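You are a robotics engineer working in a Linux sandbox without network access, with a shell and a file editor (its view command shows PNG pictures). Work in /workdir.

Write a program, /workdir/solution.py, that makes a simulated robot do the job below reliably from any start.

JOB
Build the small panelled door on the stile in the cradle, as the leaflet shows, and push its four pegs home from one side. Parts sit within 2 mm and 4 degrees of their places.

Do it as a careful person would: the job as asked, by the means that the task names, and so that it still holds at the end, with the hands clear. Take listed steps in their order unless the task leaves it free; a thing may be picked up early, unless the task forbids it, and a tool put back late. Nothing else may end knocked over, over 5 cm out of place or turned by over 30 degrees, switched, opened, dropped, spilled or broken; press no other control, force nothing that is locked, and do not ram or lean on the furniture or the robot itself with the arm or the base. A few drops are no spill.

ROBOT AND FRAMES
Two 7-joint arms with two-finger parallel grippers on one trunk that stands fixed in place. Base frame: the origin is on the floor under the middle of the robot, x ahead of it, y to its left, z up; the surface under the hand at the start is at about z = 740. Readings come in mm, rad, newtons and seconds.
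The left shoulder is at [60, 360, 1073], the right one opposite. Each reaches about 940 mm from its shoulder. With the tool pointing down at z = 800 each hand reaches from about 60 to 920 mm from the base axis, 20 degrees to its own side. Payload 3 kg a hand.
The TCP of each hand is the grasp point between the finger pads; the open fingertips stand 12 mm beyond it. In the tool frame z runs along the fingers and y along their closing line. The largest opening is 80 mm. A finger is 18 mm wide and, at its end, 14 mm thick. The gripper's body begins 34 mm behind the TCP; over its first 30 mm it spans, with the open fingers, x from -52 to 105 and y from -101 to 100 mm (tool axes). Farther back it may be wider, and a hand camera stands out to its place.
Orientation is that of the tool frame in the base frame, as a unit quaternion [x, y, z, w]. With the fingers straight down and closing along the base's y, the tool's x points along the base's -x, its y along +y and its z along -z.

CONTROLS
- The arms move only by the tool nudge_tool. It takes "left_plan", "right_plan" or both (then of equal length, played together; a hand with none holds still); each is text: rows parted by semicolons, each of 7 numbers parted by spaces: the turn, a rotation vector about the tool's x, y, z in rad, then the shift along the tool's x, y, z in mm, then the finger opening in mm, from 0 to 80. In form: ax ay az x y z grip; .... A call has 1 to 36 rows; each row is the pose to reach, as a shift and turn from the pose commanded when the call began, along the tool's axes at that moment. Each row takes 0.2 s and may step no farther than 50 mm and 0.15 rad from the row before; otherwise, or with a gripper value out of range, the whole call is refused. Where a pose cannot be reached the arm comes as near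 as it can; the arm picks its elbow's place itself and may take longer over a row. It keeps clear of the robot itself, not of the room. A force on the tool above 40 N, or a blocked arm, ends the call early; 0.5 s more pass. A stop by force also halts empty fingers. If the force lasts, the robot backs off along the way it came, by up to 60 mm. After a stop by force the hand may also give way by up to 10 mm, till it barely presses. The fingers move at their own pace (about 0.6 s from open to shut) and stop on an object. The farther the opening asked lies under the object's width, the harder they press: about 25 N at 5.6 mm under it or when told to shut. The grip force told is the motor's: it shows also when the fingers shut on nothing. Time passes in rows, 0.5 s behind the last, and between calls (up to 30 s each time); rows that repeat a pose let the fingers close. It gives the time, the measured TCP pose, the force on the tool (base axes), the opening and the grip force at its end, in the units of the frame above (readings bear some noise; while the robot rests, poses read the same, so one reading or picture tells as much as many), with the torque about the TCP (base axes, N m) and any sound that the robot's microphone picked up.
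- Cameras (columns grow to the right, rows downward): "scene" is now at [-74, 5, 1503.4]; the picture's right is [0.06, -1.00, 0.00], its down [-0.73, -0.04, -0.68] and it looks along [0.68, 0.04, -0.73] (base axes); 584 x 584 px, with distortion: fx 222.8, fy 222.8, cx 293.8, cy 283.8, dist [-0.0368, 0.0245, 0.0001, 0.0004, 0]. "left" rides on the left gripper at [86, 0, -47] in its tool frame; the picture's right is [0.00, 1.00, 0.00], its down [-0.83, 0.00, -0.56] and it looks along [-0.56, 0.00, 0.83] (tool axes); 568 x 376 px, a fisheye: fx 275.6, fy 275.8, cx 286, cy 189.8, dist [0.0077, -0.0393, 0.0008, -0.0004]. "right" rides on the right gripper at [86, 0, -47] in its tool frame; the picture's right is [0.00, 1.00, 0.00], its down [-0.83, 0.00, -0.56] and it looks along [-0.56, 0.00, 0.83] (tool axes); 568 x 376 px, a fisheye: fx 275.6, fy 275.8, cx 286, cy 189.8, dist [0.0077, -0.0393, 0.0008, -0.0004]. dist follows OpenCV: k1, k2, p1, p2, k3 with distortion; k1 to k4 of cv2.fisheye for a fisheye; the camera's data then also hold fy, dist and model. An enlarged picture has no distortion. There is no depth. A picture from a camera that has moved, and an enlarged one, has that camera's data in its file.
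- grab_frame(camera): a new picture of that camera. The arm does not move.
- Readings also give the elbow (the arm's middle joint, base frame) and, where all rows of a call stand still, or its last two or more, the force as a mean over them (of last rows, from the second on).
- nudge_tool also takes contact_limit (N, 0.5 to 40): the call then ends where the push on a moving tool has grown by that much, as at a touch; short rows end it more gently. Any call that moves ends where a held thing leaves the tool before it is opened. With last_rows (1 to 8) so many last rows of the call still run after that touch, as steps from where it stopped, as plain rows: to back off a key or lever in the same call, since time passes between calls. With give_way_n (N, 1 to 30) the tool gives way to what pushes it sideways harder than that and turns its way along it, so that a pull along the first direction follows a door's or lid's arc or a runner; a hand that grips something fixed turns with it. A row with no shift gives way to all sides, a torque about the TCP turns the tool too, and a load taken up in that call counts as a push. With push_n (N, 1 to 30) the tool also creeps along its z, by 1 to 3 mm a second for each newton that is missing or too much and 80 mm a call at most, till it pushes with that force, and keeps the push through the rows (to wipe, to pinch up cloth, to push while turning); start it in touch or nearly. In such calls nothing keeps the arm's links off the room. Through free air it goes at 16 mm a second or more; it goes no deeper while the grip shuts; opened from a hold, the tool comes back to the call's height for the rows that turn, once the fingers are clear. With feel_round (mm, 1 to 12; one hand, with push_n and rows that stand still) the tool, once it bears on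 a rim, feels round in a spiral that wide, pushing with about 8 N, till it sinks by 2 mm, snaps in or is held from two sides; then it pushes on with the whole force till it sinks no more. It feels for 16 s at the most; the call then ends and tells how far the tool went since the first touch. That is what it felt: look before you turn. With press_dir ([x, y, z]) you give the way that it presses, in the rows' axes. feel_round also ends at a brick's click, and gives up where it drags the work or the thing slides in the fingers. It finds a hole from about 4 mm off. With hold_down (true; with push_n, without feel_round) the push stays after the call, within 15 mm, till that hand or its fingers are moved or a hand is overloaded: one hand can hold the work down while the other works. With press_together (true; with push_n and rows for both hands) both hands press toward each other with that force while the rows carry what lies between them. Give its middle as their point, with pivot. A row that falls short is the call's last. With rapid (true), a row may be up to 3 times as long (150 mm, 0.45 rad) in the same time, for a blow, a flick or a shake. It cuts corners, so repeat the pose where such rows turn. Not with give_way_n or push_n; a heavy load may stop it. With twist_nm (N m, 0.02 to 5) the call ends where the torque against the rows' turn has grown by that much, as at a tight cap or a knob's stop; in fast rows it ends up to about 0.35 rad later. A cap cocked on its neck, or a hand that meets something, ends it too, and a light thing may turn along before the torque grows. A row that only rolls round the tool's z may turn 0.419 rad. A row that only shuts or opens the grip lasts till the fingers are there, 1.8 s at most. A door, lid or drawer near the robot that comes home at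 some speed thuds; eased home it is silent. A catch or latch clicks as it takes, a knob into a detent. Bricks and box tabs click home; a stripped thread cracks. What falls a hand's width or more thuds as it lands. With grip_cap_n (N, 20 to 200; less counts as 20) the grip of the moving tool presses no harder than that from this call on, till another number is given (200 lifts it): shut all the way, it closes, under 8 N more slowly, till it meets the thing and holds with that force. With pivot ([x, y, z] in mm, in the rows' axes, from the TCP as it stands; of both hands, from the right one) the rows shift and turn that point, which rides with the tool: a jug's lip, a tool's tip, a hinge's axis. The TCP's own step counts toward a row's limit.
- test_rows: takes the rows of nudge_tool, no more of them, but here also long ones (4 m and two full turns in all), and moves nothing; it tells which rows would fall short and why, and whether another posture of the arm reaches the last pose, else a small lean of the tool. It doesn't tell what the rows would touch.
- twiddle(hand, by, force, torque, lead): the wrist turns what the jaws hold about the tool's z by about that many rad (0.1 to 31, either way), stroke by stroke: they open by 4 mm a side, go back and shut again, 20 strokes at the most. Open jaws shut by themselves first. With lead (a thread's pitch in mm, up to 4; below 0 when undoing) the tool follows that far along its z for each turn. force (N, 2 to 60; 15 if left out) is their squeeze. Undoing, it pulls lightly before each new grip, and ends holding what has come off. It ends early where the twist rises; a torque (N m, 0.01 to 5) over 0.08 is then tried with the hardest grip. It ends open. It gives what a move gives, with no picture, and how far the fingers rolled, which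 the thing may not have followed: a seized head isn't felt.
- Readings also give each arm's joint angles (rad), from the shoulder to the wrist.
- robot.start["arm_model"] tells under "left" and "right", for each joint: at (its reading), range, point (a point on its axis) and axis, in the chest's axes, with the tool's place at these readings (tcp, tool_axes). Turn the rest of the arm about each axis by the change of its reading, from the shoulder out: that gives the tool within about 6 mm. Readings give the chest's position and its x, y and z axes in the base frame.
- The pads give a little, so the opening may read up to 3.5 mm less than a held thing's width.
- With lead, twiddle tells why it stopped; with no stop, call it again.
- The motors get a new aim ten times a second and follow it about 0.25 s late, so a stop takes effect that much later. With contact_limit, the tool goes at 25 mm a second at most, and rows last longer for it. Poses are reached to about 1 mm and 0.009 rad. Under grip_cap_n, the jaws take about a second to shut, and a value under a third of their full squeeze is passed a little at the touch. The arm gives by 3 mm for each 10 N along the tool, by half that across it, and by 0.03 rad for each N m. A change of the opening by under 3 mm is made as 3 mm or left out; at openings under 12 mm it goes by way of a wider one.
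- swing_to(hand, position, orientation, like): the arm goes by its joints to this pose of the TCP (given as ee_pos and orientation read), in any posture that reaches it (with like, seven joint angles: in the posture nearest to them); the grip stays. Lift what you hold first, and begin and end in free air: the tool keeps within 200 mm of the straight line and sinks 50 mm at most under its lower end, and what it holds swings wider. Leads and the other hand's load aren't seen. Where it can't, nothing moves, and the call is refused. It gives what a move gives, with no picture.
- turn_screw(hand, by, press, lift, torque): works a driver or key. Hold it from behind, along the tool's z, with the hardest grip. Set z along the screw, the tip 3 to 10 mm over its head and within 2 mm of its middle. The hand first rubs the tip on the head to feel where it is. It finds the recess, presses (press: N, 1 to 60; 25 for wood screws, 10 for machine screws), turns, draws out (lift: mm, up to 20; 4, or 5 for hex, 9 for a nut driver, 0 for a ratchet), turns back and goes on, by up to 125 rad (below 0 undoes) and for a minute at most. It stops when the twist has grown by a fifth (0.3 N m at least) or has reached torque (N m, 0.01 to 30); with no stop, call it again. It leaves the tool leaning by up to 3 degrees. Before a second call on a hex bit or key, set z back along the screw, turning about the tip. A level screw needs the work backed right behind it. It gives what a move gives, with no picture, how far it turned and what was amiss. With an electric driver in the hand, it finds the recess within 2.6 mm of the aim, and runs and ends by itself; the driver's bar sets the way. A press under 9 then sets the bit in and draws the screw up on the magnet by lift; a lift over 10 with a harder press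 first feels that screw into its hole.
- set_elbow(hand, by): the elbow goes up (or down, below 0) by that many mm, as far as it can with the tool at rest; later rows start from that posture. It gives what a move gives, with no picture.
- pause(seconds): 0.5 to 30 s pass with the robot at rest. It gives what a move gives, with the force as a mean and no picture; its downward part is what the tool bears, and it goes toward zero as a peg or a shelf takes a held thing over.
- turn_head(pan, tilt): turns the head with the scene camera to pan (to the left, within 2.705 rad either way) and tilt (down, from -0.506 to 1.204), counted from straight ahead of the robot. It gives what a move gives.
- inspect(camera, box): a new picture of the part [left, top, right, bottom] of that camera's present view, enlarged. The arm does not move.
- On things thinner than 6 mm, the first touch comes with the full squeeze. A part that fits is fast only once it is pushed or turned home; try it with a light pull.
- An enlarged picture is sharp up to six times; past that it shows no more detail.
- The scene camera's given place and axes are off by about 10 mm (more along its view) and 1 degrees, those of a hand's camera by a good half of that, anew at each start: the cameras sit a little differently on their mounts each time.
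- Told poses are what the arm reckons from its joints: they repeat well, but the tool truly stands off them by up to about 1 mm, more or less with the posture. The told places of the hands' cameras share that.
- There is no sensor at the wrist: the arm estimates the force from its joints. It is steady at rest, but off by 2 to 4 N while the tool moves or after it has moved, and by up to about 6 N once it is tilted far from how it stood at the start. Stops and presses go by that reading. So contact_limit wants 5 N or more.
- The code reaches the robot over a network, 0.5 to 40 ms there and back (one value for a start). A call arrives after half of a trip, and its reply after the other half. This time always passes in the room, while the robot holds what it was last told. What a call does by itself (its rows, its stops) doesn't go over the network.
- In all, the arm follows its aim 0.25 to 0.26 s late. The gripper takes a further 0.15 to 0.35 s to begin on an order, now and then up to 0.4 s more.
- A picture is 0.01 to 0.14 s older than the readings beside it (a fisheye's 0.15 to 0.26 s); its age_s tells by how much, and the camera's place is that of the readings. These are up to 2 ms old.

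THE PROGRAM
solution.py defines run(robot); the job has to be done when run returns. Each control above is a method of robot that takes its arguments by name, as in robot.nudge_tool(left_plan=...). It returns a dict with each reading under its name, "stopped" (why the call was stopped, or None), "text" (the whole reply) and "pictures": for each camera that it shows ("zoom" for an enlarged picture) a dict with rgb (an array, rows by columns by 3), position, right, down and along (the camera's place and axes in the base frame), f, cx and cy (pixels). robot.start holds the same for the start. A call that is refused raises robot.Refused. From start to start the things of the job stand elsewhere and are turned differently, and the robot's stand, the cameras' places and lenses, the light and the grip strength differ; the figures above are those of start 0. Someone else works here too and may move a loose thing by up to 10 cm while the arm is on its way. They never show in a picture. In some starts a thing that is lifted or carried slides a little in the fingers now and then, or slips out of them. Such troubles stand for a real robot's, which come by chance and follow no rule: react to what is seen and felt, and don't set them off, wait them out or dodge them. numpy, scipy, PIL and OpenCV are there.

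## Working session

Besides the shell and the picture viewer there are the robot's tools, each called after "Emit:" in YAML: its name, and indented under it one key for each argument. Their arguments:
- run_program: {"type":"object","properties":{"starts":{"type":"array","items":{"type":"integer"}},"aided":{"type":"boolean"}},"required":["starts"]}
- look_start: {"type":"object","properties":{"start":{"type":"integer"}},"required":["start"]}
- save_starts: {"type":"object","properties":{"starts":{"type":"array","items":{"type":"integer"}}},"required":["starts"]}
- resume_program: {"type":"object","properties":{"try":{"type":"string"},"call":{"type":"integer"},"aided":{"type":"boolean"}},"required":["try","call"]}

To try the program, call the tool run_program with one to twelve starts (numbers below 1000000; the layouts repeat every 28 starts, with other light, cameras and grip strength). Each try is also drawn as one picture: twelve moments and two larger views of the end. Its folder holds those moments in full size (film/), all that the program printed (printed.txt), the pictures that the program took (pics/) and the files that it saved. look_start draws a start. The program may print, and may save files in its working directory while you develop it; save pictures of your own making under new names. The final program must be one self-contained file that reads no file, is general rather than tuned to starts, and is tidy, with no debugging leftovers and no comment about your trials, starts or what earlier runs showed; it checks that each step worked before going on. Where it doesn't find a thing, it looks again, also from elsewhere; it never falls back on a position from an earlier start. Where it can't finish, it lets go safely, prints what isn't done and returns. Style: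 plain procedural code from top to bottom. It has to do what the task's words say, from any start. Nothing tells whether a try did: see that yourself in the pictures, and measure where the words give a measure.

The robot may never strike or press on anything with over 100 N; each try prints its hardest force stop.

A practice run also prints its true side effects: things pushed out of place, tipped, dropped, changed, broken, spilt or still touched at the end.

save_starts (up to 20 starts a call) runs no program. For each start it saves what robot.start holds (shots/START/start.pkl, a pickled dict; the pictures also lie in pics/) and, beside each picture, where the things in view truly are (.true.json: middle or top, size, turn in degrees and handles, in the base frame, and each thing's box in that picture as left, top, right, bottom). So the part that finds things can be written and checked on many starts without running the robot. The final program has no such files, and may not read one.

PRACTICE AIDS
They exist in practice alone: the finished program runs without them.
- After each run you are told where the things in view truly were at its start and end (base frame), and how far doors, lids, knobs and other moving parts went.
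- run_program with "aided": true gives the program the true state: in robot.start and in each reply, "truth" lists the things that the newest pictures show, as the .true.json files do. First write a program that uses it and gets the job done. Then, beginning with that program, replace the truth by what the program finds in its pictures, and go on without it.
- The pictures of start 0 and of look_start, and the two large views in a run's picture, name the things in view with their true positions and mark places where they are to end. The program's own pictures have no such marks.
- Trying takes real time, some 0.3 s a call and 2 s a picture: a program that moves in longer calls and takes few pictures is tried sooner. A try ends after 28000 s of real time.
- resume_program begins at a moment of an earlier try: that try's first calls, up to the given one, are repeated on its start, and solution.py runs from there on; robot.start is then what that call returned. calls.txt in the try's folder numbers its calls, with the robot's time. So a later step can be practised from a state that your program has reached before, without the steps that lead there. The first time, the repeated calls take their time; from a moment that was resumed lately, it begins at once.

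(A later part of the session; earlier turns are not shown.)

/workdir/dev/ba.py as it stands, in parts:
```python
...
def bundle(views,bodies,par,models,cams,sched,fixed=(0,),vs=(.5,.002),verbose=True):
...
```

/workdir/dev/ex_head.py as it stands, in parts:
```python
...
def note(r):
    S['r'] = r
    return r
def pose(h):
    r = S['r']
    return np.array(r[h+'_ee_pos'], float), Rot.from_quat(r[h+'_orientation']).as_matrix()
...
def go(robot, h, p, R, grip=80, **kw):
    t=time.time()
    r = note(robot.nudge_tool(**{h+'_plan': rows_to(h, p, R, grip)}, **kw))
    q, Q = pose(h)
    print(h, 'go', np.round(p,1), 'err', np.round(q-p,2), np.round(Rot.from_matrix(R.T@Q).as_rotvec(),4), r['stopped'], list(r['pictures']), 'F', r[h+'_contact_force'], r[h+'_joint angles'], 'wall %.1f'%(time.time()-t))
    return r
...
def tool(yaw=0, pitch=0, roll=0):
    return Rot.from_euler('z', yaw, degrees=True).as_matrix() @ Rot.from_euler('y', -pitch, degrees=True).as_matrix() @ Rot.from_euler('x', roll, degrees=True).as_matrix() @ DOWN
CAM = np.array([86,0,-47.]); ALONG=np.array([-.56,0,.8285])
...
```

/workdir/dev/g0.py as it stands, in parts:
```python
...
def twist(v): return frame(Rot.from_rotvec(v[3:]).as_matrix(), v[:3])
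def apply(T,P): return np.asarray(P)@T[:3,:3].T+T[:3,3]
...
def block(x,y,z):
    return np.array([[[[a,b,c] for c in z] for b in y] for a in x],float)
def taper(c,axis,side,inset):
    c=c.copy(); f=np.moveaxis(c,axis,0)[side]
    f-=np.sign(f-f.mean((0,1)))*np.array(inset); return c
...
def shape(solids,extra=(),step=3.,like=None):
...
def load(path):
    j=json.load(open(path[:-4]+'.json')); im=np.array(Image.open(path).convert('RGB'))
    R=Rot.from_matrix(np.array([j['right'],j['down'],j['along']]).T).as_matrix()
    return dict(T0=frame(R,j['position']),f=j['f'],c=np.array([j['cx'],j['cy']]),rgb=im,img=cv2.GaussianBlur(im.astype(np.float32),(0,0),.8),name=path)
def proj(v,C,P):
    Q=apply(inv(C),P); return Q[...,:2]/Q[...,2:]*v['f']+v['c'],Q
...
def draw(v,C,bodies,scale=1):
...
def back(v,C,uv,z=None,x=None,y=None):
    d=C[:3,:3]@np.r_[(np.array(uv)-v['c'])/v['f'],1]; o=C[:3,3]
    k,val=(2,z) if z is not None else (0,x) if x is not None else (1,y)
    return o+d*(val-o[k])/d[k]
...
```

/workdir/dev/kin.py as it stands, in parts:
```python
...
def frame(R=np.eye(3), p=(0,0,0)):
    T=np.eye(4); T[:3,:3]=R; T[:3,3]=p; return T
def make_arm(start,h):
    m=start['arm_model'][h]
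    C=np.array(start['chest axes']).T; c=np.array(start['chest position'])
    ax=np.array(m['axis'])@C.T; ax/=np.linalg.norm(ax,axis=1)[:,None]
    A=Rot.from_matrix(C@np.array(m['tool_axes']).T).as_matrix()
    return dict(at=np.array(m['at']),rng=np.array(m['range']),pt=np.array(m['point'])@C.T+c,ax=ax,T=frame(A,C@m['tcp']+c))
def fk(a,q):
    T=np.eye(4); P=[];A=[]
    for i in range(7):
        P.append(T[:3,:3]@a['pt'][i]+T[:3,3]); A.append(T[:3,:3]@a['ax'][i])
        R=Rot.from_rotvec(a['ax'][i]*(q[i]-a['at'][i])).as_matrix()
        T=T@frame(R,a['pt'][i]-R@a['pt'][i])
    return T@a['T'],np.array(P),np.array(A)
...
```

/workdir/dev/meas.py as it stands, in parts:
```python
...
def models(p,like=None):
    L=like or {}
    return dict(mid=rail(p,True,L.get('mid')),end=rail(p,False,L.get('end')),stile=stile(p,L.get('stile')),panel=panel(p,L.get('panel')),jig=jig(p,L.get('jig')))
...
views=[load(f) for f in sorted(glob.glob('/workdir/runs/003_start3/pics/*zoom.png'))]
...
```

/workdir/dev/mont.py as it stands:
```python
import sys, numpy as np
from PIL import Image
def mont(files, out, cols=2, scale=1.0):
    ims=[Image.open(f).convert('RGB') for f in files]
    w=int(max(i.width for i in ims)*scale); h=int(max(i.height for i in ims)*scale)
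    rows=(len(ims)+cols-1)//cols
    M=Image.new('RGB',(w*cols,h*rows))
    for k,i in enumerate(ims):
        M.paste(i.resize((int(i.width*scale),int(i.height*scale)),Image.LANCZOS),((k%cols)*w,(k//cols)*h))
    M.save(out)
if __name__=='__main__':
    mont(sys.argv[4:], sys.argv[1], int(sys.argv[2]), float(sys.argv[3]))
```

View /tmp/a.png

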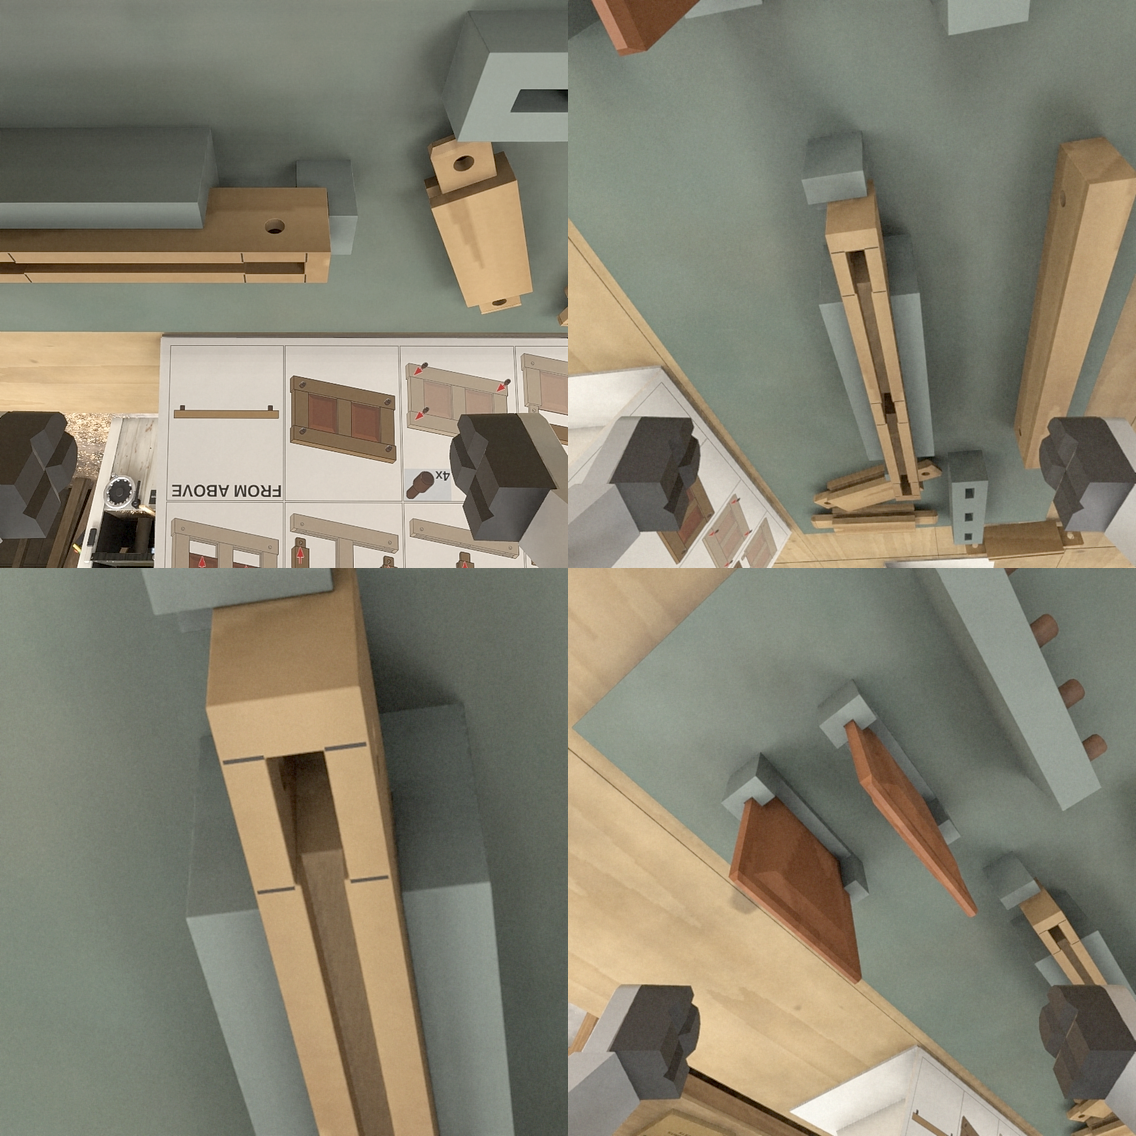

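```bash
cd /workdir/dev; cat > meas3.py <<'EOF'
from meas import *
import meas
from ba import *
np.set_printoptions(precision=2,suppress=True,linewidth=150)
par,bodies,Cs=pickle.load(open('/tmp/fit.pkl','rb'))
par.update(bx0=-78,bx1=-42,by0=200,by1=400,s0=230,sp=70,sw=4.5,sl=13.7,ex=14,ez=794,e0=150.5,e1=164.5,cki=11.4,ch=4,cx=2.5,cy=2.5,pc=4,pcx=1.5,pcy=2.5,gd=13)
def panel(p,like=None):
    w,h,t,e,b=p['pw'],p['ph'],p['pt'],p['pe'],p['pb']
    S=[block((-t,t),(-w,w),(p['pc']-h,h-p['pc']))]
    for k in (-1,1):
        S.append(taper(block((k*t,k*p['pf']),(e-w,w-e),(e-h,h-e)),0,1,(0,b-e,b-e)))
        S.append(taper(block((-t,t),(-w,w),(k*(h-p['pc']),k*h)),2,1,(p['pcx'],p['pcy'],0)))
    return shape(S,(),2.5,like)
meas.panel=panel
cams=[np.eye(4),np.eye(4)]
for v,C in zip(views,Cs): v['T0']=C
K=[k for k in par if k not in('md','rb')]
bundle(views,bodies,par,models,cams,[(4,K,1)]*4+[(2,K,1)]*4,vs=(.5,.002))
print({k:round(float(v),2) for k,v in par.items()})
for k,T in bodies: print(k,T[:3,3],np.degrees(Rot.from_matrix(T[:3,:3]).as_euler('xyz')))
pickle.dump((par,bodies,[(v['C']) for v in views]),open('/tmp/fit2.pkl','wb'))
M=models(par)
ims=[draw(views[i],views[i]['C'],[(M[k],T) for k,T in bodies],2) for i in (1,18,19,11)]
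ims=[ims[0][300:868,500:1068],ims[1][300:868,280:848],ims[2][200:768,250:818],ims[3][200:768,500:1068]]
Image.fromarray(np.vstack([np.hstack(ims[:2]),np.hstack(ims[2:])])).save('/tmp/a.png')
np.set_printoptions(precision=1)
def b(i,uv,**k): print(i,uv,back(views[i],views[i]['C'],uv,**k)-[790,-70,0])
b(4,(160,337),z=740); b(0,(105,499),z=740); b(11,(372,497),z=740)
b(8,(546,315),z=740);b(10,(345,380),z=900)
EOF
python3 meas3.py
```

```text
4 median 0.21
4 median 0.2
4 median 0.19
4 median 0.18
2 median 0.18
2 median 0.18
2 median 0.18
2 median 0.18
{'rs': 51.94, 'rt': 3.85, 'rw': 13.0, 'ch': 3.22, 'cx': 2.1, 'cy': 2.19, 'gd': 12.76, 'gw': 3.48, 'hz': 66.95, 'hr': 4.36, 'mw': 4.23, 'ml': 13.26, 'my': 126.13, 'sg': 3.41, 'sd': 13.11, 'shz': 5.36, 'shy': 126.13, 'shr': 4.34, 'md': -10.0, 'ck': 94.74, 'cki': 11.41, 'cko': 26.96, 'ckz': 803.06, 'e0': 150.66, 'e1': 163.98, 'ex': 13.56, 'ez': 792.03, 'bx0': -78.06, 'bx1': -42.12, 'by0': 200.14, 'by1': 400.05, 'bz': 784.12, 's0': 230.07, 'sp': 70.08, 'sw': 4.53, 'sl': 13.7, 'px0': -69.67, 'px1': -43.99, 'py0': -374.76, 'py1': -215.15, 'pz': 804.02, 'r0': 40.91, 'r1': 57.85, 'rx': 13.87, 'rz': 791.95, 'rg': 3.4, 'ri': 49.63, 'rb': 760.0, 'pw': 48.83, 'ph': 58.27, 'pt': 3.05, 'pe': 9.12, 'pb': 20.32, 'pf': 7.1, 'pc': 2.93, 'pcx': 1.83, 'pcy': 1.77}
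jig [790. -70.   0.] [ 0. -0.  0.]
stile [790.06 -70.19 796.15] [ 0.04 -0.15  0.01]
stile [671.85 -60.1  772.13] [179.98   0.24   0.02]
end [831.96 175.97 763.27] [-168.07  -89.89 -164.15]
mid [845.93 282.04 763.23] [ 115.58  -89.91 -118.81]
end [648.05 413.43 759.91] [89.99  0.27 97.94]
panel [ 820.14 -360.03  811.35] [-0.02  0.03 -0.02]
panel [ 895.42 -359.81  811.49] [ 0.08 -0.23 -0.04]
4 (160, 337) [201.1  16.1 740. ]
0 (105, 499) [197.2  18.  740. ]
11 (372, 497) [195.5 441.8 740. ]
8 (546, 315) [-114.4  632.3  740. ]
10 (345, 380) [-203.4  403.1  900. ]
```

View /tmp/a.png

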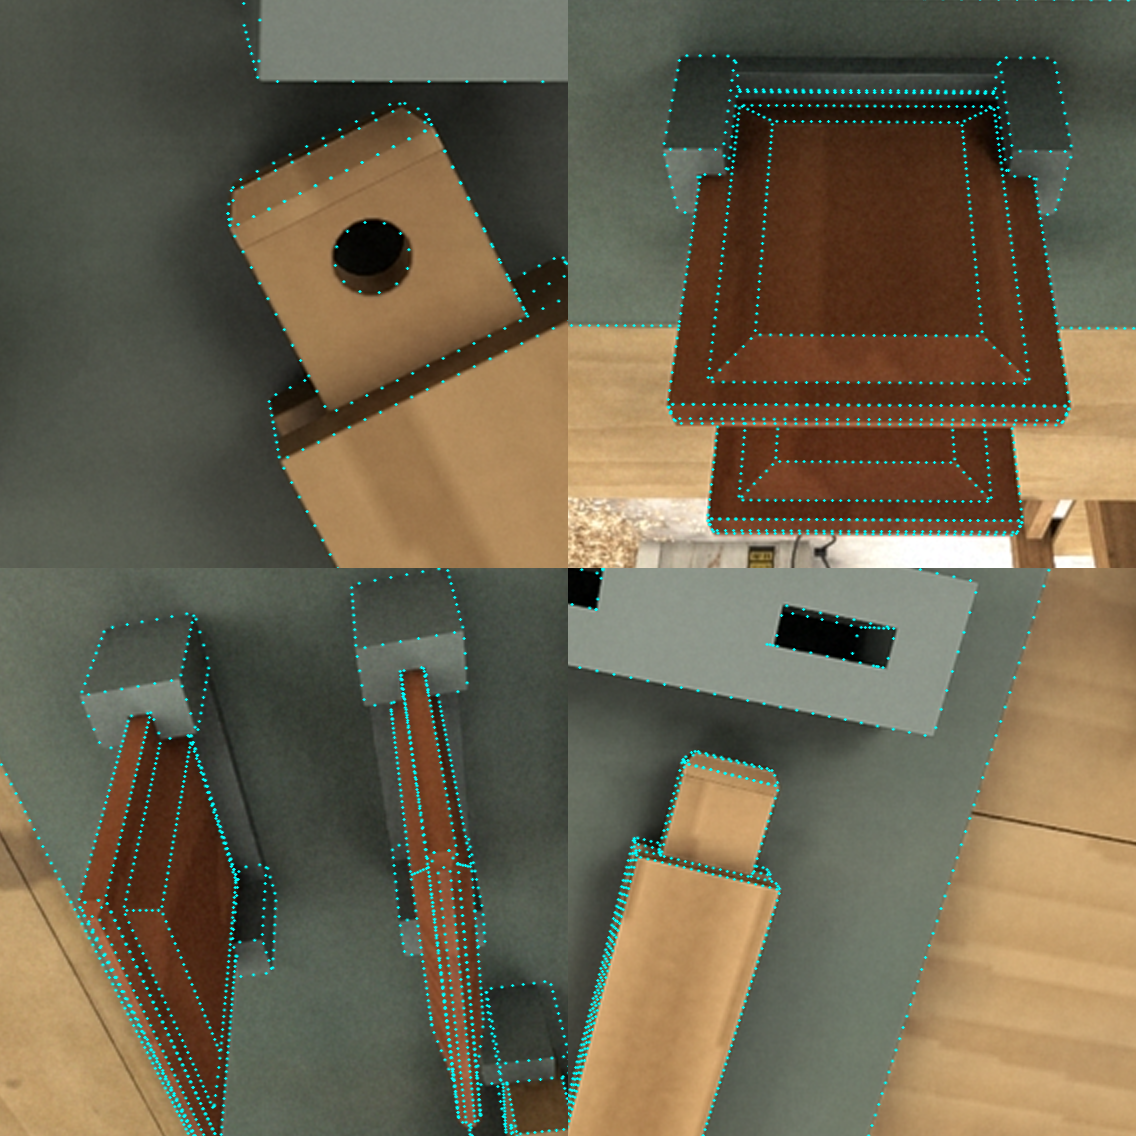

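```bash
cd /workdir/dev; cat > kin2.py <<'EOF'
def turn(axis, angle):
    K = np.cross(np.eye(3), axis)
    a = np.asarray(angle)[..., None, None]
    return np.eye(3) + np.sin(a) * K + (1 - np.cos(a)) * (K @ K)
def mul(R, v):
    return (R @ np.asarray(v)[..., None])[..., 0]
def tr(R):
    return np.swapaxes(R, -1, -2)
def angle_about(axis, a, b):
    return np.arctan2(np.cross(a, b) @ axis, (a * b).sum(-1) - (a @ axis) * (b @ axis))
def meet(ax1, a, ax2, b, sign):
    u, v = a @ ax1, b @ ax2
    with np.errstate(invalid='ignore'):
        w = sign * np.sqrt((b * b).sum(-1) - u * u - v * v)
    c = u[..., None] * ax1 + v[..., None] * ax2 + w[..., None] * np.cross(ax1, ax2)
    return angle_about(ax1, a, c), angle_about(ax2, b, c)
def postures(arm, T, q7):
    ax, pt, at = arm['ax'], arm['pt'], arm['at']
    s, w = pt[0], pt[4]
    G = T @ np.linalg.inv(arm['T'])
    R7 = turn(ax[6], at[6] - q7)
    RG = G[:3, :3] @ R7
    wrist = (mul(R7, w - pt[6]) + pt[6]) @ G[:3, :3].T + G[:3, 3]
    u, v = w - pt[3], s - pt[3]
    lu, lv = np.linalg.norm(u), np.linalg.norm(v)
    t0 = angle_about(ax[3], u, v)
    with np.errstate(invalid='ignore'):
        t4 = t0 - np.sign(t0) * np.arccos((lu**2 + lv**2 - ((wrist - s)**2).sum(-1)) / (2 * lu * lv))
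    R4 = turn(ax[3], t4)
    out = []
    for k in (-1, 1):
        t5, t6 = meet(ax[4], mul(tr(R4), v) - u, ax[5], mul(tr(RG), s - wrist), k)
        R = RG @ tr(R4 @ turn(ax[4], -t5) @ turn(ax[5], t6))
        for m in (-1, 1):
            t1, t2 = meet(ax[0], R @ ax[2], ax[1], ax[2] + 0 * wrist, m)
            t3 = angle_about(ax[2], ax[1], mul(tr(turn(ax[0], -t1) @ turn(ax[1], t2)) @ R, ax[1]))
            out.append(np.stack([-t1, t2, t3, t4, -t5, t6, q7 - at[6]], -1) + at)
    mid = arm['rng'].mean(1)
    q = (np.concatenate(out) - mid + np.pi) % (2 * np.pi) - np.pi + mid
    return q[((q > arm['rng'][:, 0] + .1) & (q < arm['rng'][:, 1] - .1)).all(1)]
EOF
cat > /tmp/t.py <<'EOF'
import pickle,time
exec(open('/workdir/dev/ex_head.py').read()); exec(open('/workdir/dev/kin.py').read()); exec(open('/workdir/dev/kin2.py').read())
np.set_printoptions(precision=2,suppress=True,linewidth=150)
st=pickle.load(open('/workdir/shots/3/start.pkl','rb'))
for h in ('left','right'):
    a=make_arm(st,h); print(a['rng'].T)
    for T in [frame(tool(0,0),[790,-70 if h=='right' else 70,950]), frame(tool(0,70)@turn([0,0,1.],np.pi),[720,-300 if h=='right' else 300,792]), frame(tool(0,70)@turn([0,0,1.],np.pi),[770,50 if h=='right' else -50,801])]:
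        t=time.time(); Q=postures(a,T,np.linspace(*a['rng'][6],96)); dt=time.time()-t
        err=[np.abs(fk(a,q)[0]-T).max() for q in Q]
        print(h,len(Q),dt,max(err) if err else None)
        if h=='right':
            for q in Q[::4]: print('    ',q, fk(a,q)[1][[3,4]].ravel())
EOF
python3 /tmp/t.py
```

```text
[[-2.86 -1.73 -2.86  0.1  -2.86 -0.58 -3.65]
 [ 2.86  1.73  2.86  3.04  2.86  3.12  2.08]]
left 14 0.0020902156829833984 0.08123612534888025
left 0 0.0011687278747558594 None
left 30 0.0011315345764160156 0.08027876629483899
[[-2.86 -1.73 -2.86  0.1  -2.86 -0.58 -3.65]
 [ 2.86  1.73  2.86  3.04  2.86  3.12  2.08]]
right 14 0.0011813640594482422 0.0840030628137356
     [ 0.83  1.22 -1.12  0.85  1.01  1.49  0.09] [ 323.66 -181.63 1146.01  702.3   -77.78 1156.95]
     [ 0.46  0.96 -0.16  0.9   0.14  1.29  0.33] [ 339.91 -235.88 1186.62  706.68  -98.52 1156.99]
     [ 0.06  1.06  0.66  0.88 -0.58  1.35  0.57] [ 363.29 -290.03 1171.92  715.88 -117.63 1156.99]
     [-2.39 -1.11  2.33  0.87  0.72  1.39  0.15] [ 326.34 -194.58 1164.39  702.87  -83.06 1157.05]
right 0 0.001127481460571289 None
right 30 0.001081705093383789 0.09615181542255868
     [ 1.29  1.62 -1.27  1.36 -0.67 -0.08 -0.94] [ 221.62  -78.94 1033.67  593.3   -20.82  920.78]
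     [ 1.26  1.55 -1.22  1.3  -1.   -0.02 -0.7 ] [ 231.11  -82.69 1051.08  598.57   -6.31  935.28]
     [-1.85 -1.62  1.87  1.36 -0.67 -0.08 -0.94] [ 221.59  -78.92 1033.76  593.27  -20.8   920.88]
     [-1.88 -1.55  1.92  1.3  -1.   -0.02 -0.7 ] [ 231.08  -82.68 1051.17  598.54   -6.3   935.37]
     [-0.11  1.45  1.03  1.4  -2.75  1.08 -1.18] [ 384.56 -323.77 1070.01  587.03  -31.28  903.5 ]
     [ 0.14  1.19  0.64  1.36 -2.47  0.93 -0.94] [ 368.31 -267.33 1127.93  593.34  -20.86  920.83]
     [ 0.56  1.07  0.03  1.3  -2.14  0.67 -0.7 ] [ 326.85 -189.13 1152.12  598.61   -6.33  935.33]
     [-2.3  -1.13  2.75  1.26 -1.91  0.47 -0.57] [ 295.39 -143.94 1140.54  600.69    2.22  941.31]
```

```bash
cd /workdir; cat dev/ex_head.py dev/kin.py dev/kin2.py > solution.py; cat >> solution.py <<'EOF'
def swing(robot,h,p,R):
    a=make_arm(robot.start,h)
    Q=postures(a,frame(R,p),np.linspace(*a['rng'][6],96)); q0=np.array(S['r'][h+'_joint angles'])
    q=Q[np.argmin(((Q-q0)**2).sum(1))]
    try:
        r=note(robot.swing_to(hand=h,position=list(map(float,p)),orientation=list(Rot.from_matrix(R).as_quat()),like=list(q)))
    except robot.Refused as ex:
        print('refused',ex); return
    print(np.round(q,3),'  got',r[h+'_joint angles'],r[h+'_ee_pos'],r['time_s'],r['stopped'])
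def shot(robot,h,pt,size):
    r=note(robot.pause(seconds=.5))
    p,R=pose(h); c=p+R@CAM; A=R@np.array([[0,1,0],[-.8285,0,-.56],[-.56,0,.8285]]).T
    q=A.T@(np.array(pt)-c); th=np.arctan2(np.hypot(q[0],q[1]),q[2]); u=np.array([286,190])+275.6*th*q[:2]/np.hypot(q[0],q[1])
    w=275.6*size/2/np.linalg.norm(q)
    box=[int(max(0,u[0]-w)),int(max(0,u[1]-w)),int(min(568,u[0]+w)),int(min(376,u[1]+w))]
    z=robot.inspect(camera=h,box=box)
    S.setdefault('log',[]).append((z['pictures']['zoom'],pose('left'),pose('right'),r['left_joint angles'],r['right_joint angles']))
    pickle.dump(S['log'],open('log.pkl','wb'))
def run(robot):
    note(robot.start)
    Y=-70
    Z=Rot.from_euler('z',180,degrees=True).as_matrix()
    go(robot,'right',[713,Y-235,900],tool(0,0),40)
    go(robot,'right',[713,Y-235,900],tool(0,0),40)
    go(robot,'right',[708,Y-235,796],tool(0,0),40,contact_limit=8)
    shot(robot,'right',[713,Y-235,792],80)
    go(robot,'right',[708,Y-235,796],tool(0,0),0)
    r=note(robot.pause(seconds=1));print(r['right_finger_gap'],r['right_gripper_force'],r['right_contact_force'])
    go(robot,'right',[698,Y-235,796],tool(0,0),0)
    go(robot,'right',[675,Y-235,796],tool(0,0),0)
    go(robot,'right',[675,Y-235,900],tool(0,0),0)
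    shot(robot,'right',pose('right')[0],60)
    go(robot,'right',[550,-150,950],tool(0,0),0)
    swing(robot,'left',[550,200,950],tool(-90,56))
    shot(robot,'left',[550,-150,950],70)
    shot(robot,'left',[560,-150,1010],240)
    shot(robot,'left',[560,-150,1070],420)
    go(robot,'right',[550,-150,950],tool(90,0),0)
    shot(robot,'left',[550,-150,950],70)
    shot(robot,'left',[560,-150,1010],240)
    go(robot,'right',[550,-150,950],tool(-90,0),0)
    shot(robot,'left',[560,-150,1010],240)
    shot(robot,'left',[560,-150,1070],420)
    go(robot,'right',[550,-150,950],tool(0,0),0)
    go(robot,'right',[550,-300,760],tool(0,0),0)
    go(robot,'right',[550,-300,760],tool(0,0),80)
    go(robot,'right',[550,-150,950],tool(-90,0),80)
    shot(robot,'left',[550,-150,980],130)
    robot.inspect(camera='scene',box=[60,130,330,400])
EOF
```

```text
(no output)
```

Emit:
run_program:
  starts: [3]

```text
start 3: the program ran to its end; ended at 41 s after 37 calls; force stops 0; side effects: none; picture: runs/005_start3/film.png
truly, at the start (base frame, mm): end rail middle [832.0, 176.0, 763.0], turned -62.0 degrees; end rail middle [648.0, 413.0, 760.0], turned -121.0 degrees; middle rail middle [846.0, 282.0, 763.0], turned 87.0 degrees; raised panel middle [820.0, -360.0, 812.0], turned -90.0 degrees; raised panel middle [895.0, -360.0, 812.0], turned -90.0 degrees; grooved stile middle [672.0, -60.0, 772.0], turned -90.0 degrees; door peg middle [723.0, -305.0, 792.0], turned -90.0 degrees; door peg middle [723.0, -345.0, 792.0], turned -90.0 degrees; door peg middle [723.0, -385.0, 792.0], turned -90.0 degrees; door peg middle [723.0, -425.0, 792.0], turned -90.0 degrees; grooved stile middle [790.0, -70.0, 796.0], turned -90.0 degrees; door jig board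 middle [790.0, -70.0, 772.0], turned -90.0 degrees
truly, at the end (base frame, mm): end rail middle [832.0, 176.0, 763.0], turned -62.0 degrees; end rail middle [648.0, 413.0, 760.0], turned -121.0 degrees; middle rail middle [846.0, 282.0, 763.0], turned 87.0 degrees; raised panel middle [820.0, -360.0, 812.0], turned -90.0 degrees; raised panel middle [895.0, -360.0, 812.0], turned -90.0 degrees; grooved stile middle [672.0, -60.0, 772.0], turned -90.0 degrees; door peg middle [550.0, -172.0, 747.0], turned -169.0 degrees; door peg middle [723.0, -345.0, 792.0], turned -89.0 degrees; door peg middle [723.0, -385.0, 792.0], turned -90.0 degrees; door peg middle [723.0, -425.0, 792.0], turned -90.0 degrees; grooved stile middle [790.0, -70.0, 796.0], turned -90.0 degrees; door jig board middle [790.0, -70.0, 772.0], turned -90.0 degrees
right go [ 713 -305  900] err [0.1 0.  0.4] [0.002 0.002 0.   ] None [] F [-0.7, -0.5, 0.6] [0.049, 0.522, 0.038, 1.789, -0.028, 0.834, 0.101] wall 0.9
right go [ 713 -305  900] err [-0.2 -0.1  0. ] [0. 0. 0.] None [] F [0.5, -1.5, 0.3] [0.049, 0.52, 0.04, 1.794, -0.026, 0.827, 0.101] wall 0.3
right go [ 708 -305  796] err [ 0.   0.4 -0.4] [0. 0. 0.] None [] F [1.0, 0.1, 1.3] [0.054, 0.702, 0.031, 1.801, -0.035, 0.641, 0.108] wall 2.3
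right go [ 708 -305  796] err [-0.1  0.4 -0.4] [0. 0. 0.] None [] F [0.9, 0.3, 1.3] [0.054, 0.702, 0.031, 1.801, -0.035, 0.641, 0.108] wall 0.9
11.6 30.0 [1.0, 0.2, 1.3]
right go [ 698 -305  796] err [ 0.5 -0.6  0.7] [ 0.    -0.002  0.   ] None [] F [2.2, 0.1, -1.1] [0.054, 0.675, 0.031, 1.845, -0.035, 0.62, 0.108] wall 0.9
right go [ 675 -305  796] err [-0.9  0.5 -0.4] [0. 0. 0.] None [] F [2.2, 0.0, 1.3] [0.058, 0.625, 0.031, 1.946, -0.037, 0.571, 0.113] wall 1.1
right go [ 675 -305  900] err [ 0.4 -1.   0.1] [0.    0.002 0.   ] None [] F [0.5, 0.2, -0.8] [0.051, 0.422, 0.04, 1.955, -0.024, 0.766, 0.105] wall 1.3
right go [ 550 -150  950] err [0.1 0.5 0.6] [0. 0. 0.] None [] F [1.0, -1.0, 0.2] [0.251, 0.122, 0.155, 2.255, -0.026, 0.768, 0.424] wall 1.4
[-1.389  1.222  1.423  2.419 -0.421  0.573 -1.298]   got [-1.389, 1.22, 1.424, 2.419, -0.421, 0.571, -1.299] [550.4, 200.2, 950.4] 19.9 None
right go [ 550 -150  950] err [-0.3 -0.1  0. ] [-0.0014  0.0014  0.0057] None [] F [1.5, 0.7, 0.9] [0.154, 0.124, 0.253, 2.255, -0.045, 0.768, -1.127] wall 2.6
right go [ 550 -150  950] err [ 0.3 -0.9 -0.4] [-0.0042  0.0014  0.0113] None [] F [0.2, 0.0, -1.1] [-0.972, 0.885, 1.513, 2.182, -1.005, 1.155, -3.634] wall 4.7
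right go [ 550 -150  950] err [-1.1  1.3  0.2] [-0.0022 -0.0043  1.4023] None [] F [-0.1, 0.9, 0.1] [-0.881, 1.721, 1.822, 2.142, -1.567, 1.861, -3.641] wall 1.2
right go [ 550 -300  760] err [ -2.2 151.3 189.1] [-0.0043 -0.0043  1.4023] None [] F [0.6, 0.4, 1.1] [-0.885, 1.721, 1.819, 2.145, -1.569, 1.859, -3.639] wall 0.6
right go [ 550 -300  760] err [ -3.7 150.7 188.3] [-0.0043 -0.0043  1.3938] None [] F [1.1, 0.4, 0.7] [-0.89, 1.721, 1.817, 2.152, -1.567, 1.855, -3.646] wall 0.8
right go [ 550 -150  950] err [0.7 0.1 0.2] [ 0.0057 -0.0057  0.0057] None [] F [0.3, 0.6, 0.5] [-0.908, 1.587, 1.766, 2.131, -1.477, 1.751, -3.478] wall 0.7
```

```bash
cd /workdir; cut -c1-200 runs/005_start3/printed.txt | head -12; ls runs/005_start3; cd runs/005_start3/pics; python3 /workdir/dev/mont.py /tmp/a.png 3 0.8 $(ls *zoom.png | sed -n '1,7p;9,10p')
```

```text
right go [ 713 -305  900] err [0.1 0.  0.4] [0.002 0.002 0.   ] None [] F [-0.7, -0.5, 0.6] [0.049, 0.522, 0.038, 1.789, -0.028, 0.834, 0.101] wall 0.9
right go [ 713 -305  900] err [-0.2 -0.1  0. ] [0. 0. 0.] None [] F [0.5, -1.5, 0.3] [0.049, 0.52, 0.04, 1.794, -0.026, 0.827, 0.101] wall 0.3
right go [ 708 -305  796] err [ 0.   0.4 -0.4] [0. 0. 0.] None [] F [1.0, 0.1, 1.3] [0.054, 0.702, 0.031, 1.801, -0.035, 0.641, 0.108] wall 2.3
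right go [ 708 -305  796] err [-0.1  0.4 -0.4] [0. 0. 0.] None [] F [0.9, 0.3, 1.3] [0.054, 0.702, 0.031, 1.801, -0.035, 0.641, 0.108] wall 0.9
11.6 30.0 [1.0, 0.2, 1.3]
right go [ 698 -305  796] err [ 0.5 -0.6  0.7] [ 0.    -0.002  0.   ] None [] F [2.2, 0.1, -1.1] [0.054, 0.675, 0.031, 1.845, -0.035, 0.62, 0.108] wall 0.9
right go [ 675 -305  796] err [-0.9  0.5 -0.4] [0. 0. 0.] None [] F [2.2, 0.0, 1.3] [0.058, 0.625, 0.031, 1.946, -0.037, 0.571, 0.113] wall 1.1
right go [ 675 -305  900] err [ 0.4 -1.   0.1] [0.    0.002 0.   ] None [] F [0.5, 0.2, -0.8] [0.051, 0.422, 0.04, 1.955, -0.024, 0.766, 0.105] wall 1.3
right go [ 550 -150  950] err [0.1 0.5 0.6] [0. 0. 0.] None [] F [1.0, -1.0, 0.2] [0.251, 0.122, 0.155, 2.255, -0.026, 0.768, 0.424] wall 1.4
[-1.389  1.222  1.423  2.419 -0.421  0.573 -1.298]   got [-1.389, 1.22, 1.424, 2.419, -0.421, 0.571, -1.299] [550.4, 200.2, 950.4] 19.9 None
right go [ 550 -150  950] err [-0.3 -0.1  0. ] [-0.0014  0.0014  0.0057] None [] F [1.5, 0.7, 0.9] [0.154, 0.124, 0.253, 2.255, -0.045, 0.768, -1.127] wall 2.6
right go [ 550 -150  950] err [ 0.3 -0.9 -0.4] [-0.0042  0.0014  0.0113] None [] F [0.2, 0.0, -1.1] [-0.972, 0.885, 1.513, 2.182, -1.005, 1.155, -3.634] wall 4.7
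calls.txt
film
film.png
log.pkl
pics
printed.txt
solution.py
```

View /tmp/a.png

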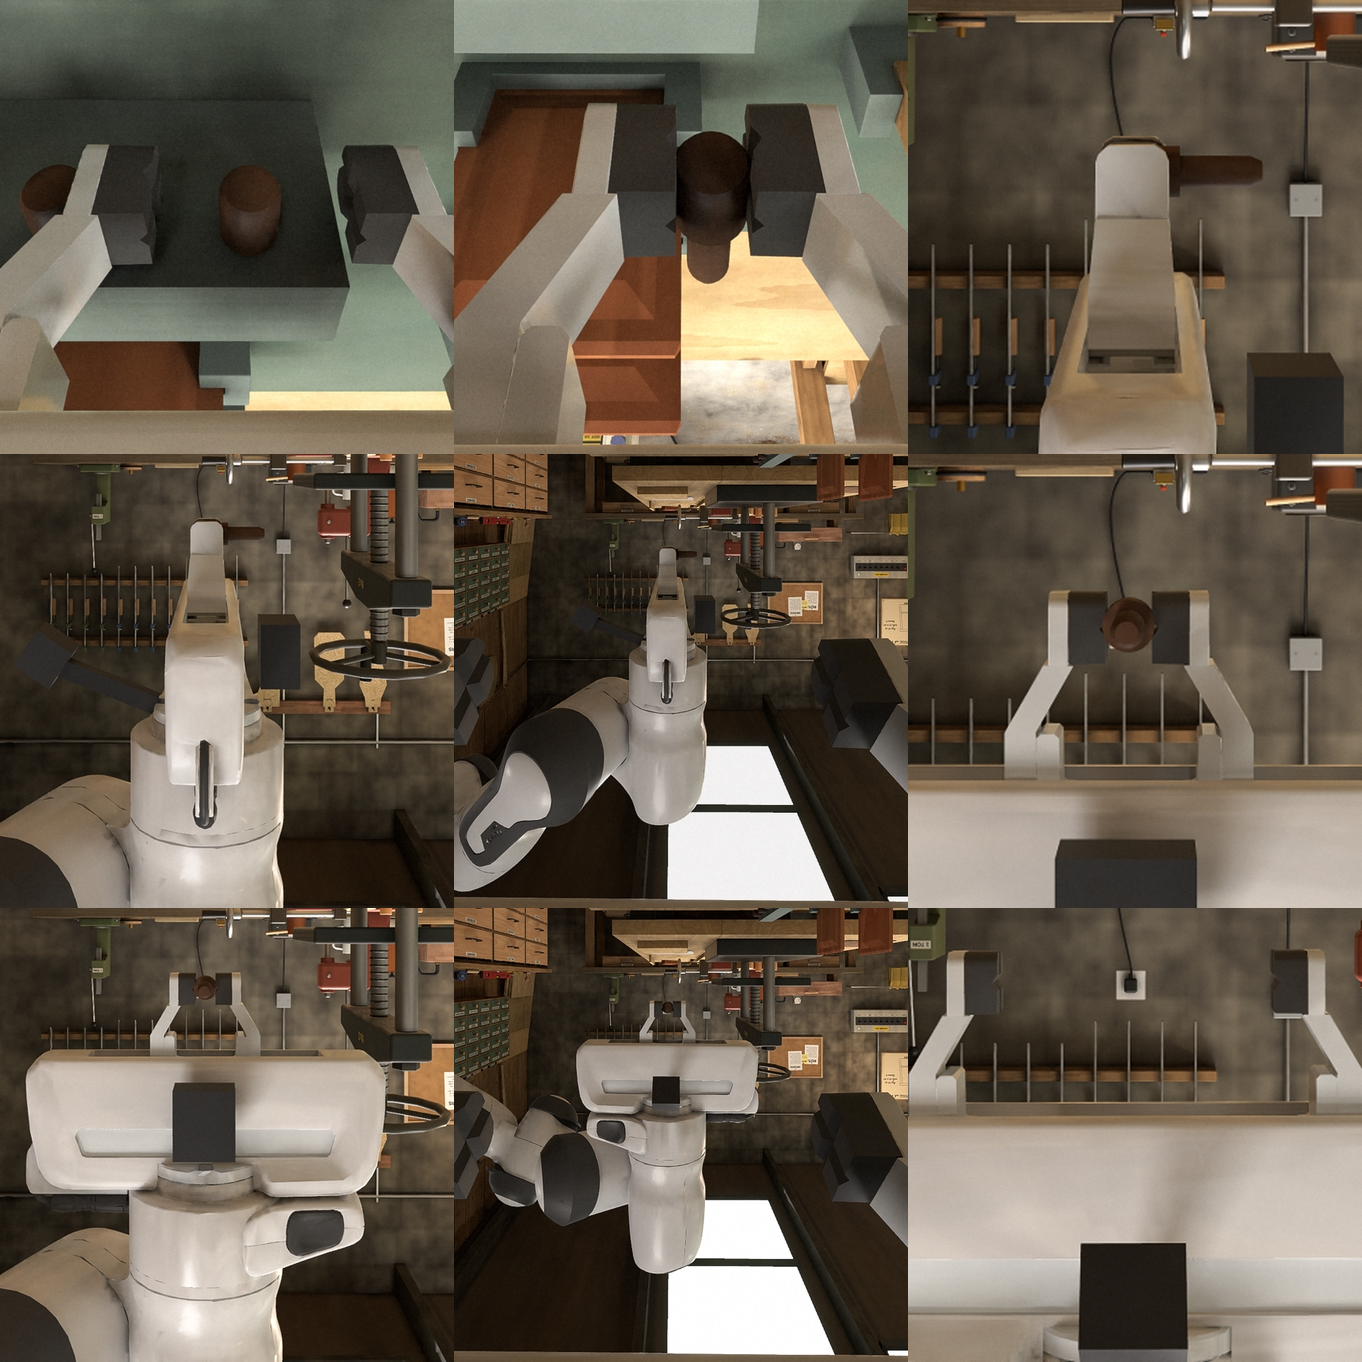

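```bash
cd /workdir/dev; cat > /tmp/t.py <<'EOF'
import sys; sys.path.insert(0,'/workdir/dev')
from g0 import *
import pickle
L=pickle.load(open('/workdir/runs/005_start3/log.pkl','rb'))
cam=twist(np.r_[[6.61,7.36,3.83],np.radians([-0.33,-0.44,-0.09])])
def ortho(i,a,rng,s,step):
    z,l,r,_,_=L[i]
    C=frame(np.array([z['right'],z['down'],z['along']]).T,z['position'])@cam
    v=dict(f=z['f'],c=np.array([z['cx'],z['cy']]))
    T=frame(r[1],r[0])
    Zs,As=np.meshgrid(np.arange(rng[2],rng[3],1/s),np.arange(rng[0],rng[1],1/s),indexing='ij')
    P=np.zeros(Zs.shape+(3,)); P[...,a]=As; P[...,2]=Zs
    u,_=proj(v,C,apply(T,P)); u=u.astype(np.float32)
    im=cv2.remap(z['rgb'],u[...,0],u[...,1],cv2.INTER_CUBIC); im=(255*(im/255.)**.55).astype(np.uint8)
    for x in np.arange(-400,400,step):
        if rng[0]<=x<rng[1]: X=int((x-rng[0])*s); im[:,X]=im[:,X]//2+np.uint8([0,127,127]); cv2.putText(im,str(x),(X+2,12),0,.4,(255,255,0))
        if rng[2]<=x<rng[3]: X=int((x-rng[2])*s); im[X]=im[X]//2+np.uint8([0,127,127]); cv2.putText(im,str(x),(2,X-2),0,.4,(255,255,0))
    return im
A=ortho(3,0,(-100,140,-200,40),2.5,20); B=ortho(6,1,(-120,120,-200,40),2.5,20)
Cc=ortho(2,0,(-35,25,-45,15),10,5); D=ortho(5,1,(-30,30,-45,15),10,5)
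Image.fromarray(np.vstack([np.hstack([A,B]),np.hstack([Cc,D])])).save('/tmp/a.png')
EOF
python3 /tmp/t.py
```

```text
(no output)
```

View /tmp/a.png

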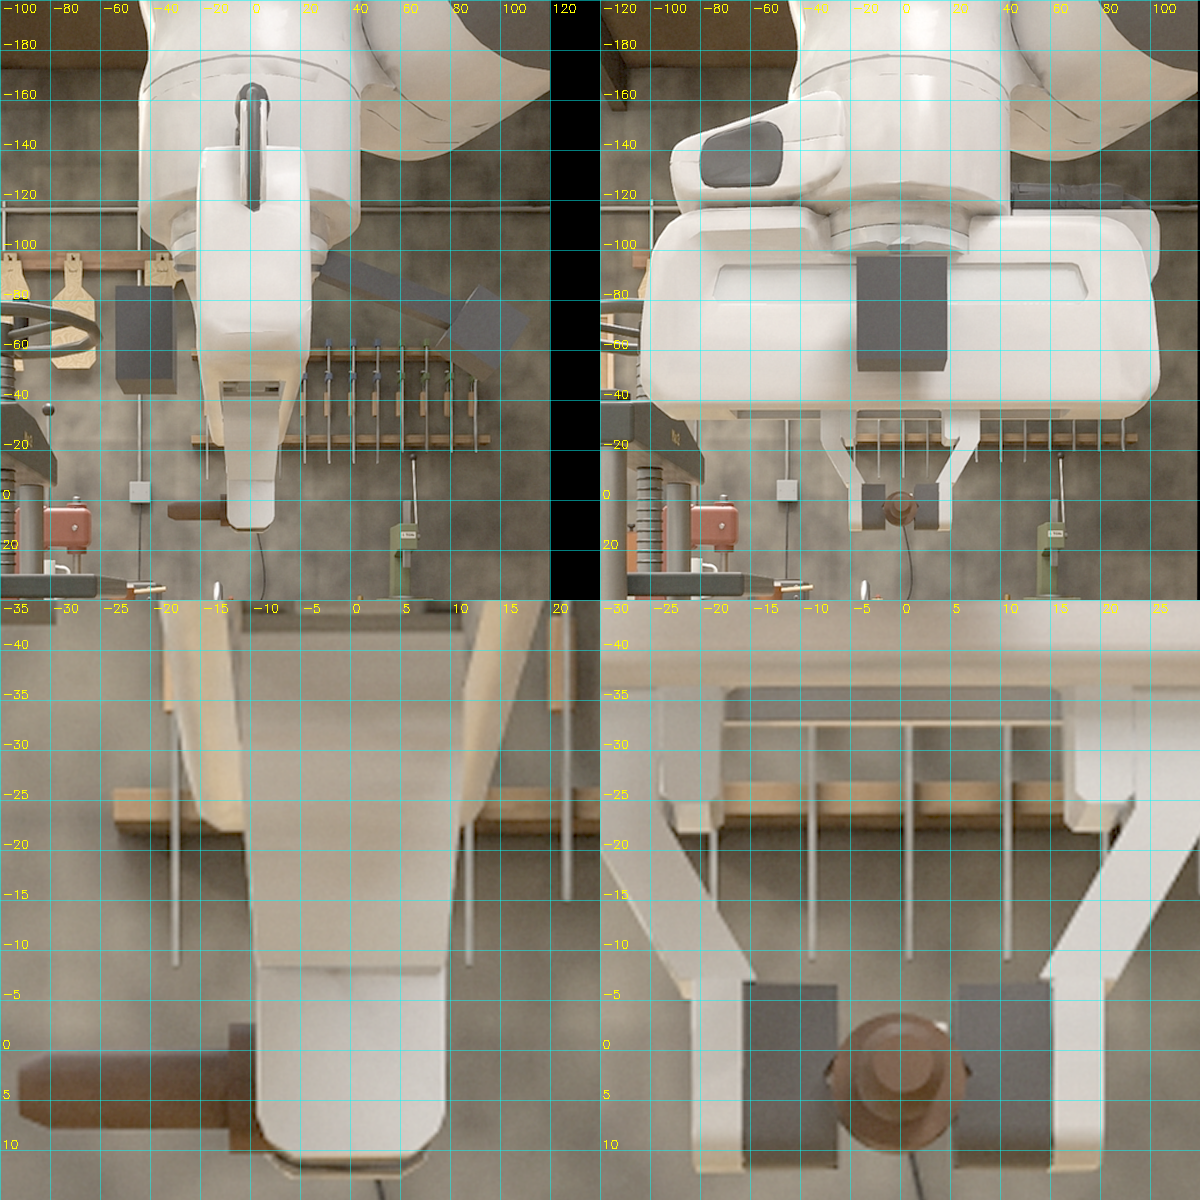

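```bash
cd /workdir; cat dev/ex_head.py dev/kin.py dev/kin2.py > solution.py; cat >> solution.py <<'EOF'
np.set_printoptions(precision=2,suppress=True,linewidth=170)
def swing(robot,h,p,R,q0):
    a=make_arm(robot.start,h)
    Q=postures(a,frame(R,p),np.linspace(*a['rng'][6],96))
    q=Q[np.argmin(((Q-q0)**2).sum(1))]
    r=note(robot.swing_to(hand=h,position=list(map(float,p)),orientation=list(Rot.from_matrix(R).as_quat()),like=list(q)))
    print(np.round(q,3),'  got',r[h+'_joint angles'],r[h+'_ee_pos'],r['time_s'],r['stopped'])
    return frame(R,p)
def run(robot):
    note(robot.start)
    h='right'
    for p,R,q0 in [([790,-60,950],tool(90,0,-20),[0.8,1.2,-1,.9,1,1.5,-1]),([700,0,860],tool(0,42),[.5,.8,0,1.6,0,0,0])]:
        T=swing(robot,h,p,R,np.array(q0))
        for d,n,kw in [((0,0,0),1,{}),((0,0,-20),2,{}),((.5,0,0),1,{}),((0,.5,0),1,{}),((-1,0,0),1,{}),((0,-1,0),1,{}),((0,0,-6),2,{}),((0,0,-6),2,dict(contact_limit=10)),((0,0,-20),4,dict(contact_limit=10)),((0,0,0),1,{}),((0,0,40),2,{}),((0,0,0),1,{}),((-20,0,0),2,{}),((10,0,0),2,{}),((10,0,0),2,{})]:
            v=T[:3,:3].T@np.array(d,float); T[:3,3]+=d
            rows=';'.join('0 0 0 %f %f %f 80'%tuple(v*k/n) for k in range(1,n+1))
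            r=note(robot.nudge_tool(**{h+'_plan':rows},**kw)); q,Q=pose(h)
            print(d,kw,'err',q-T[:3,3],Rot.from_matrix(Q@T[:3,:3].T).as_rotvec()*1000,r[h+'_joint angles'],r[h+'_contact_force'],r['time_s'])
        for w in [(0,0,.005),(0,0,.005),(0,0,-.01),(0.01,0,0),(-.005,0,0),(0,.01,0)]:
            v=T[:3,:3].T@np.array(w,float); T[:3,:3]=Rot.from_rotvec(w).as_matrix()@T[:3,:3]
            r=note(robot.nudge_tool(**{h+'_plan':'%f %f %f 0 0 0 80'%tuple(v)})); q,Q=pose(h)
            print(w,'err',q-T[:3,3],Rot.from_matrix(Q@T[:3,:3].T).as_rotvec()*1000)
EOF
```

```text
(no output)
```

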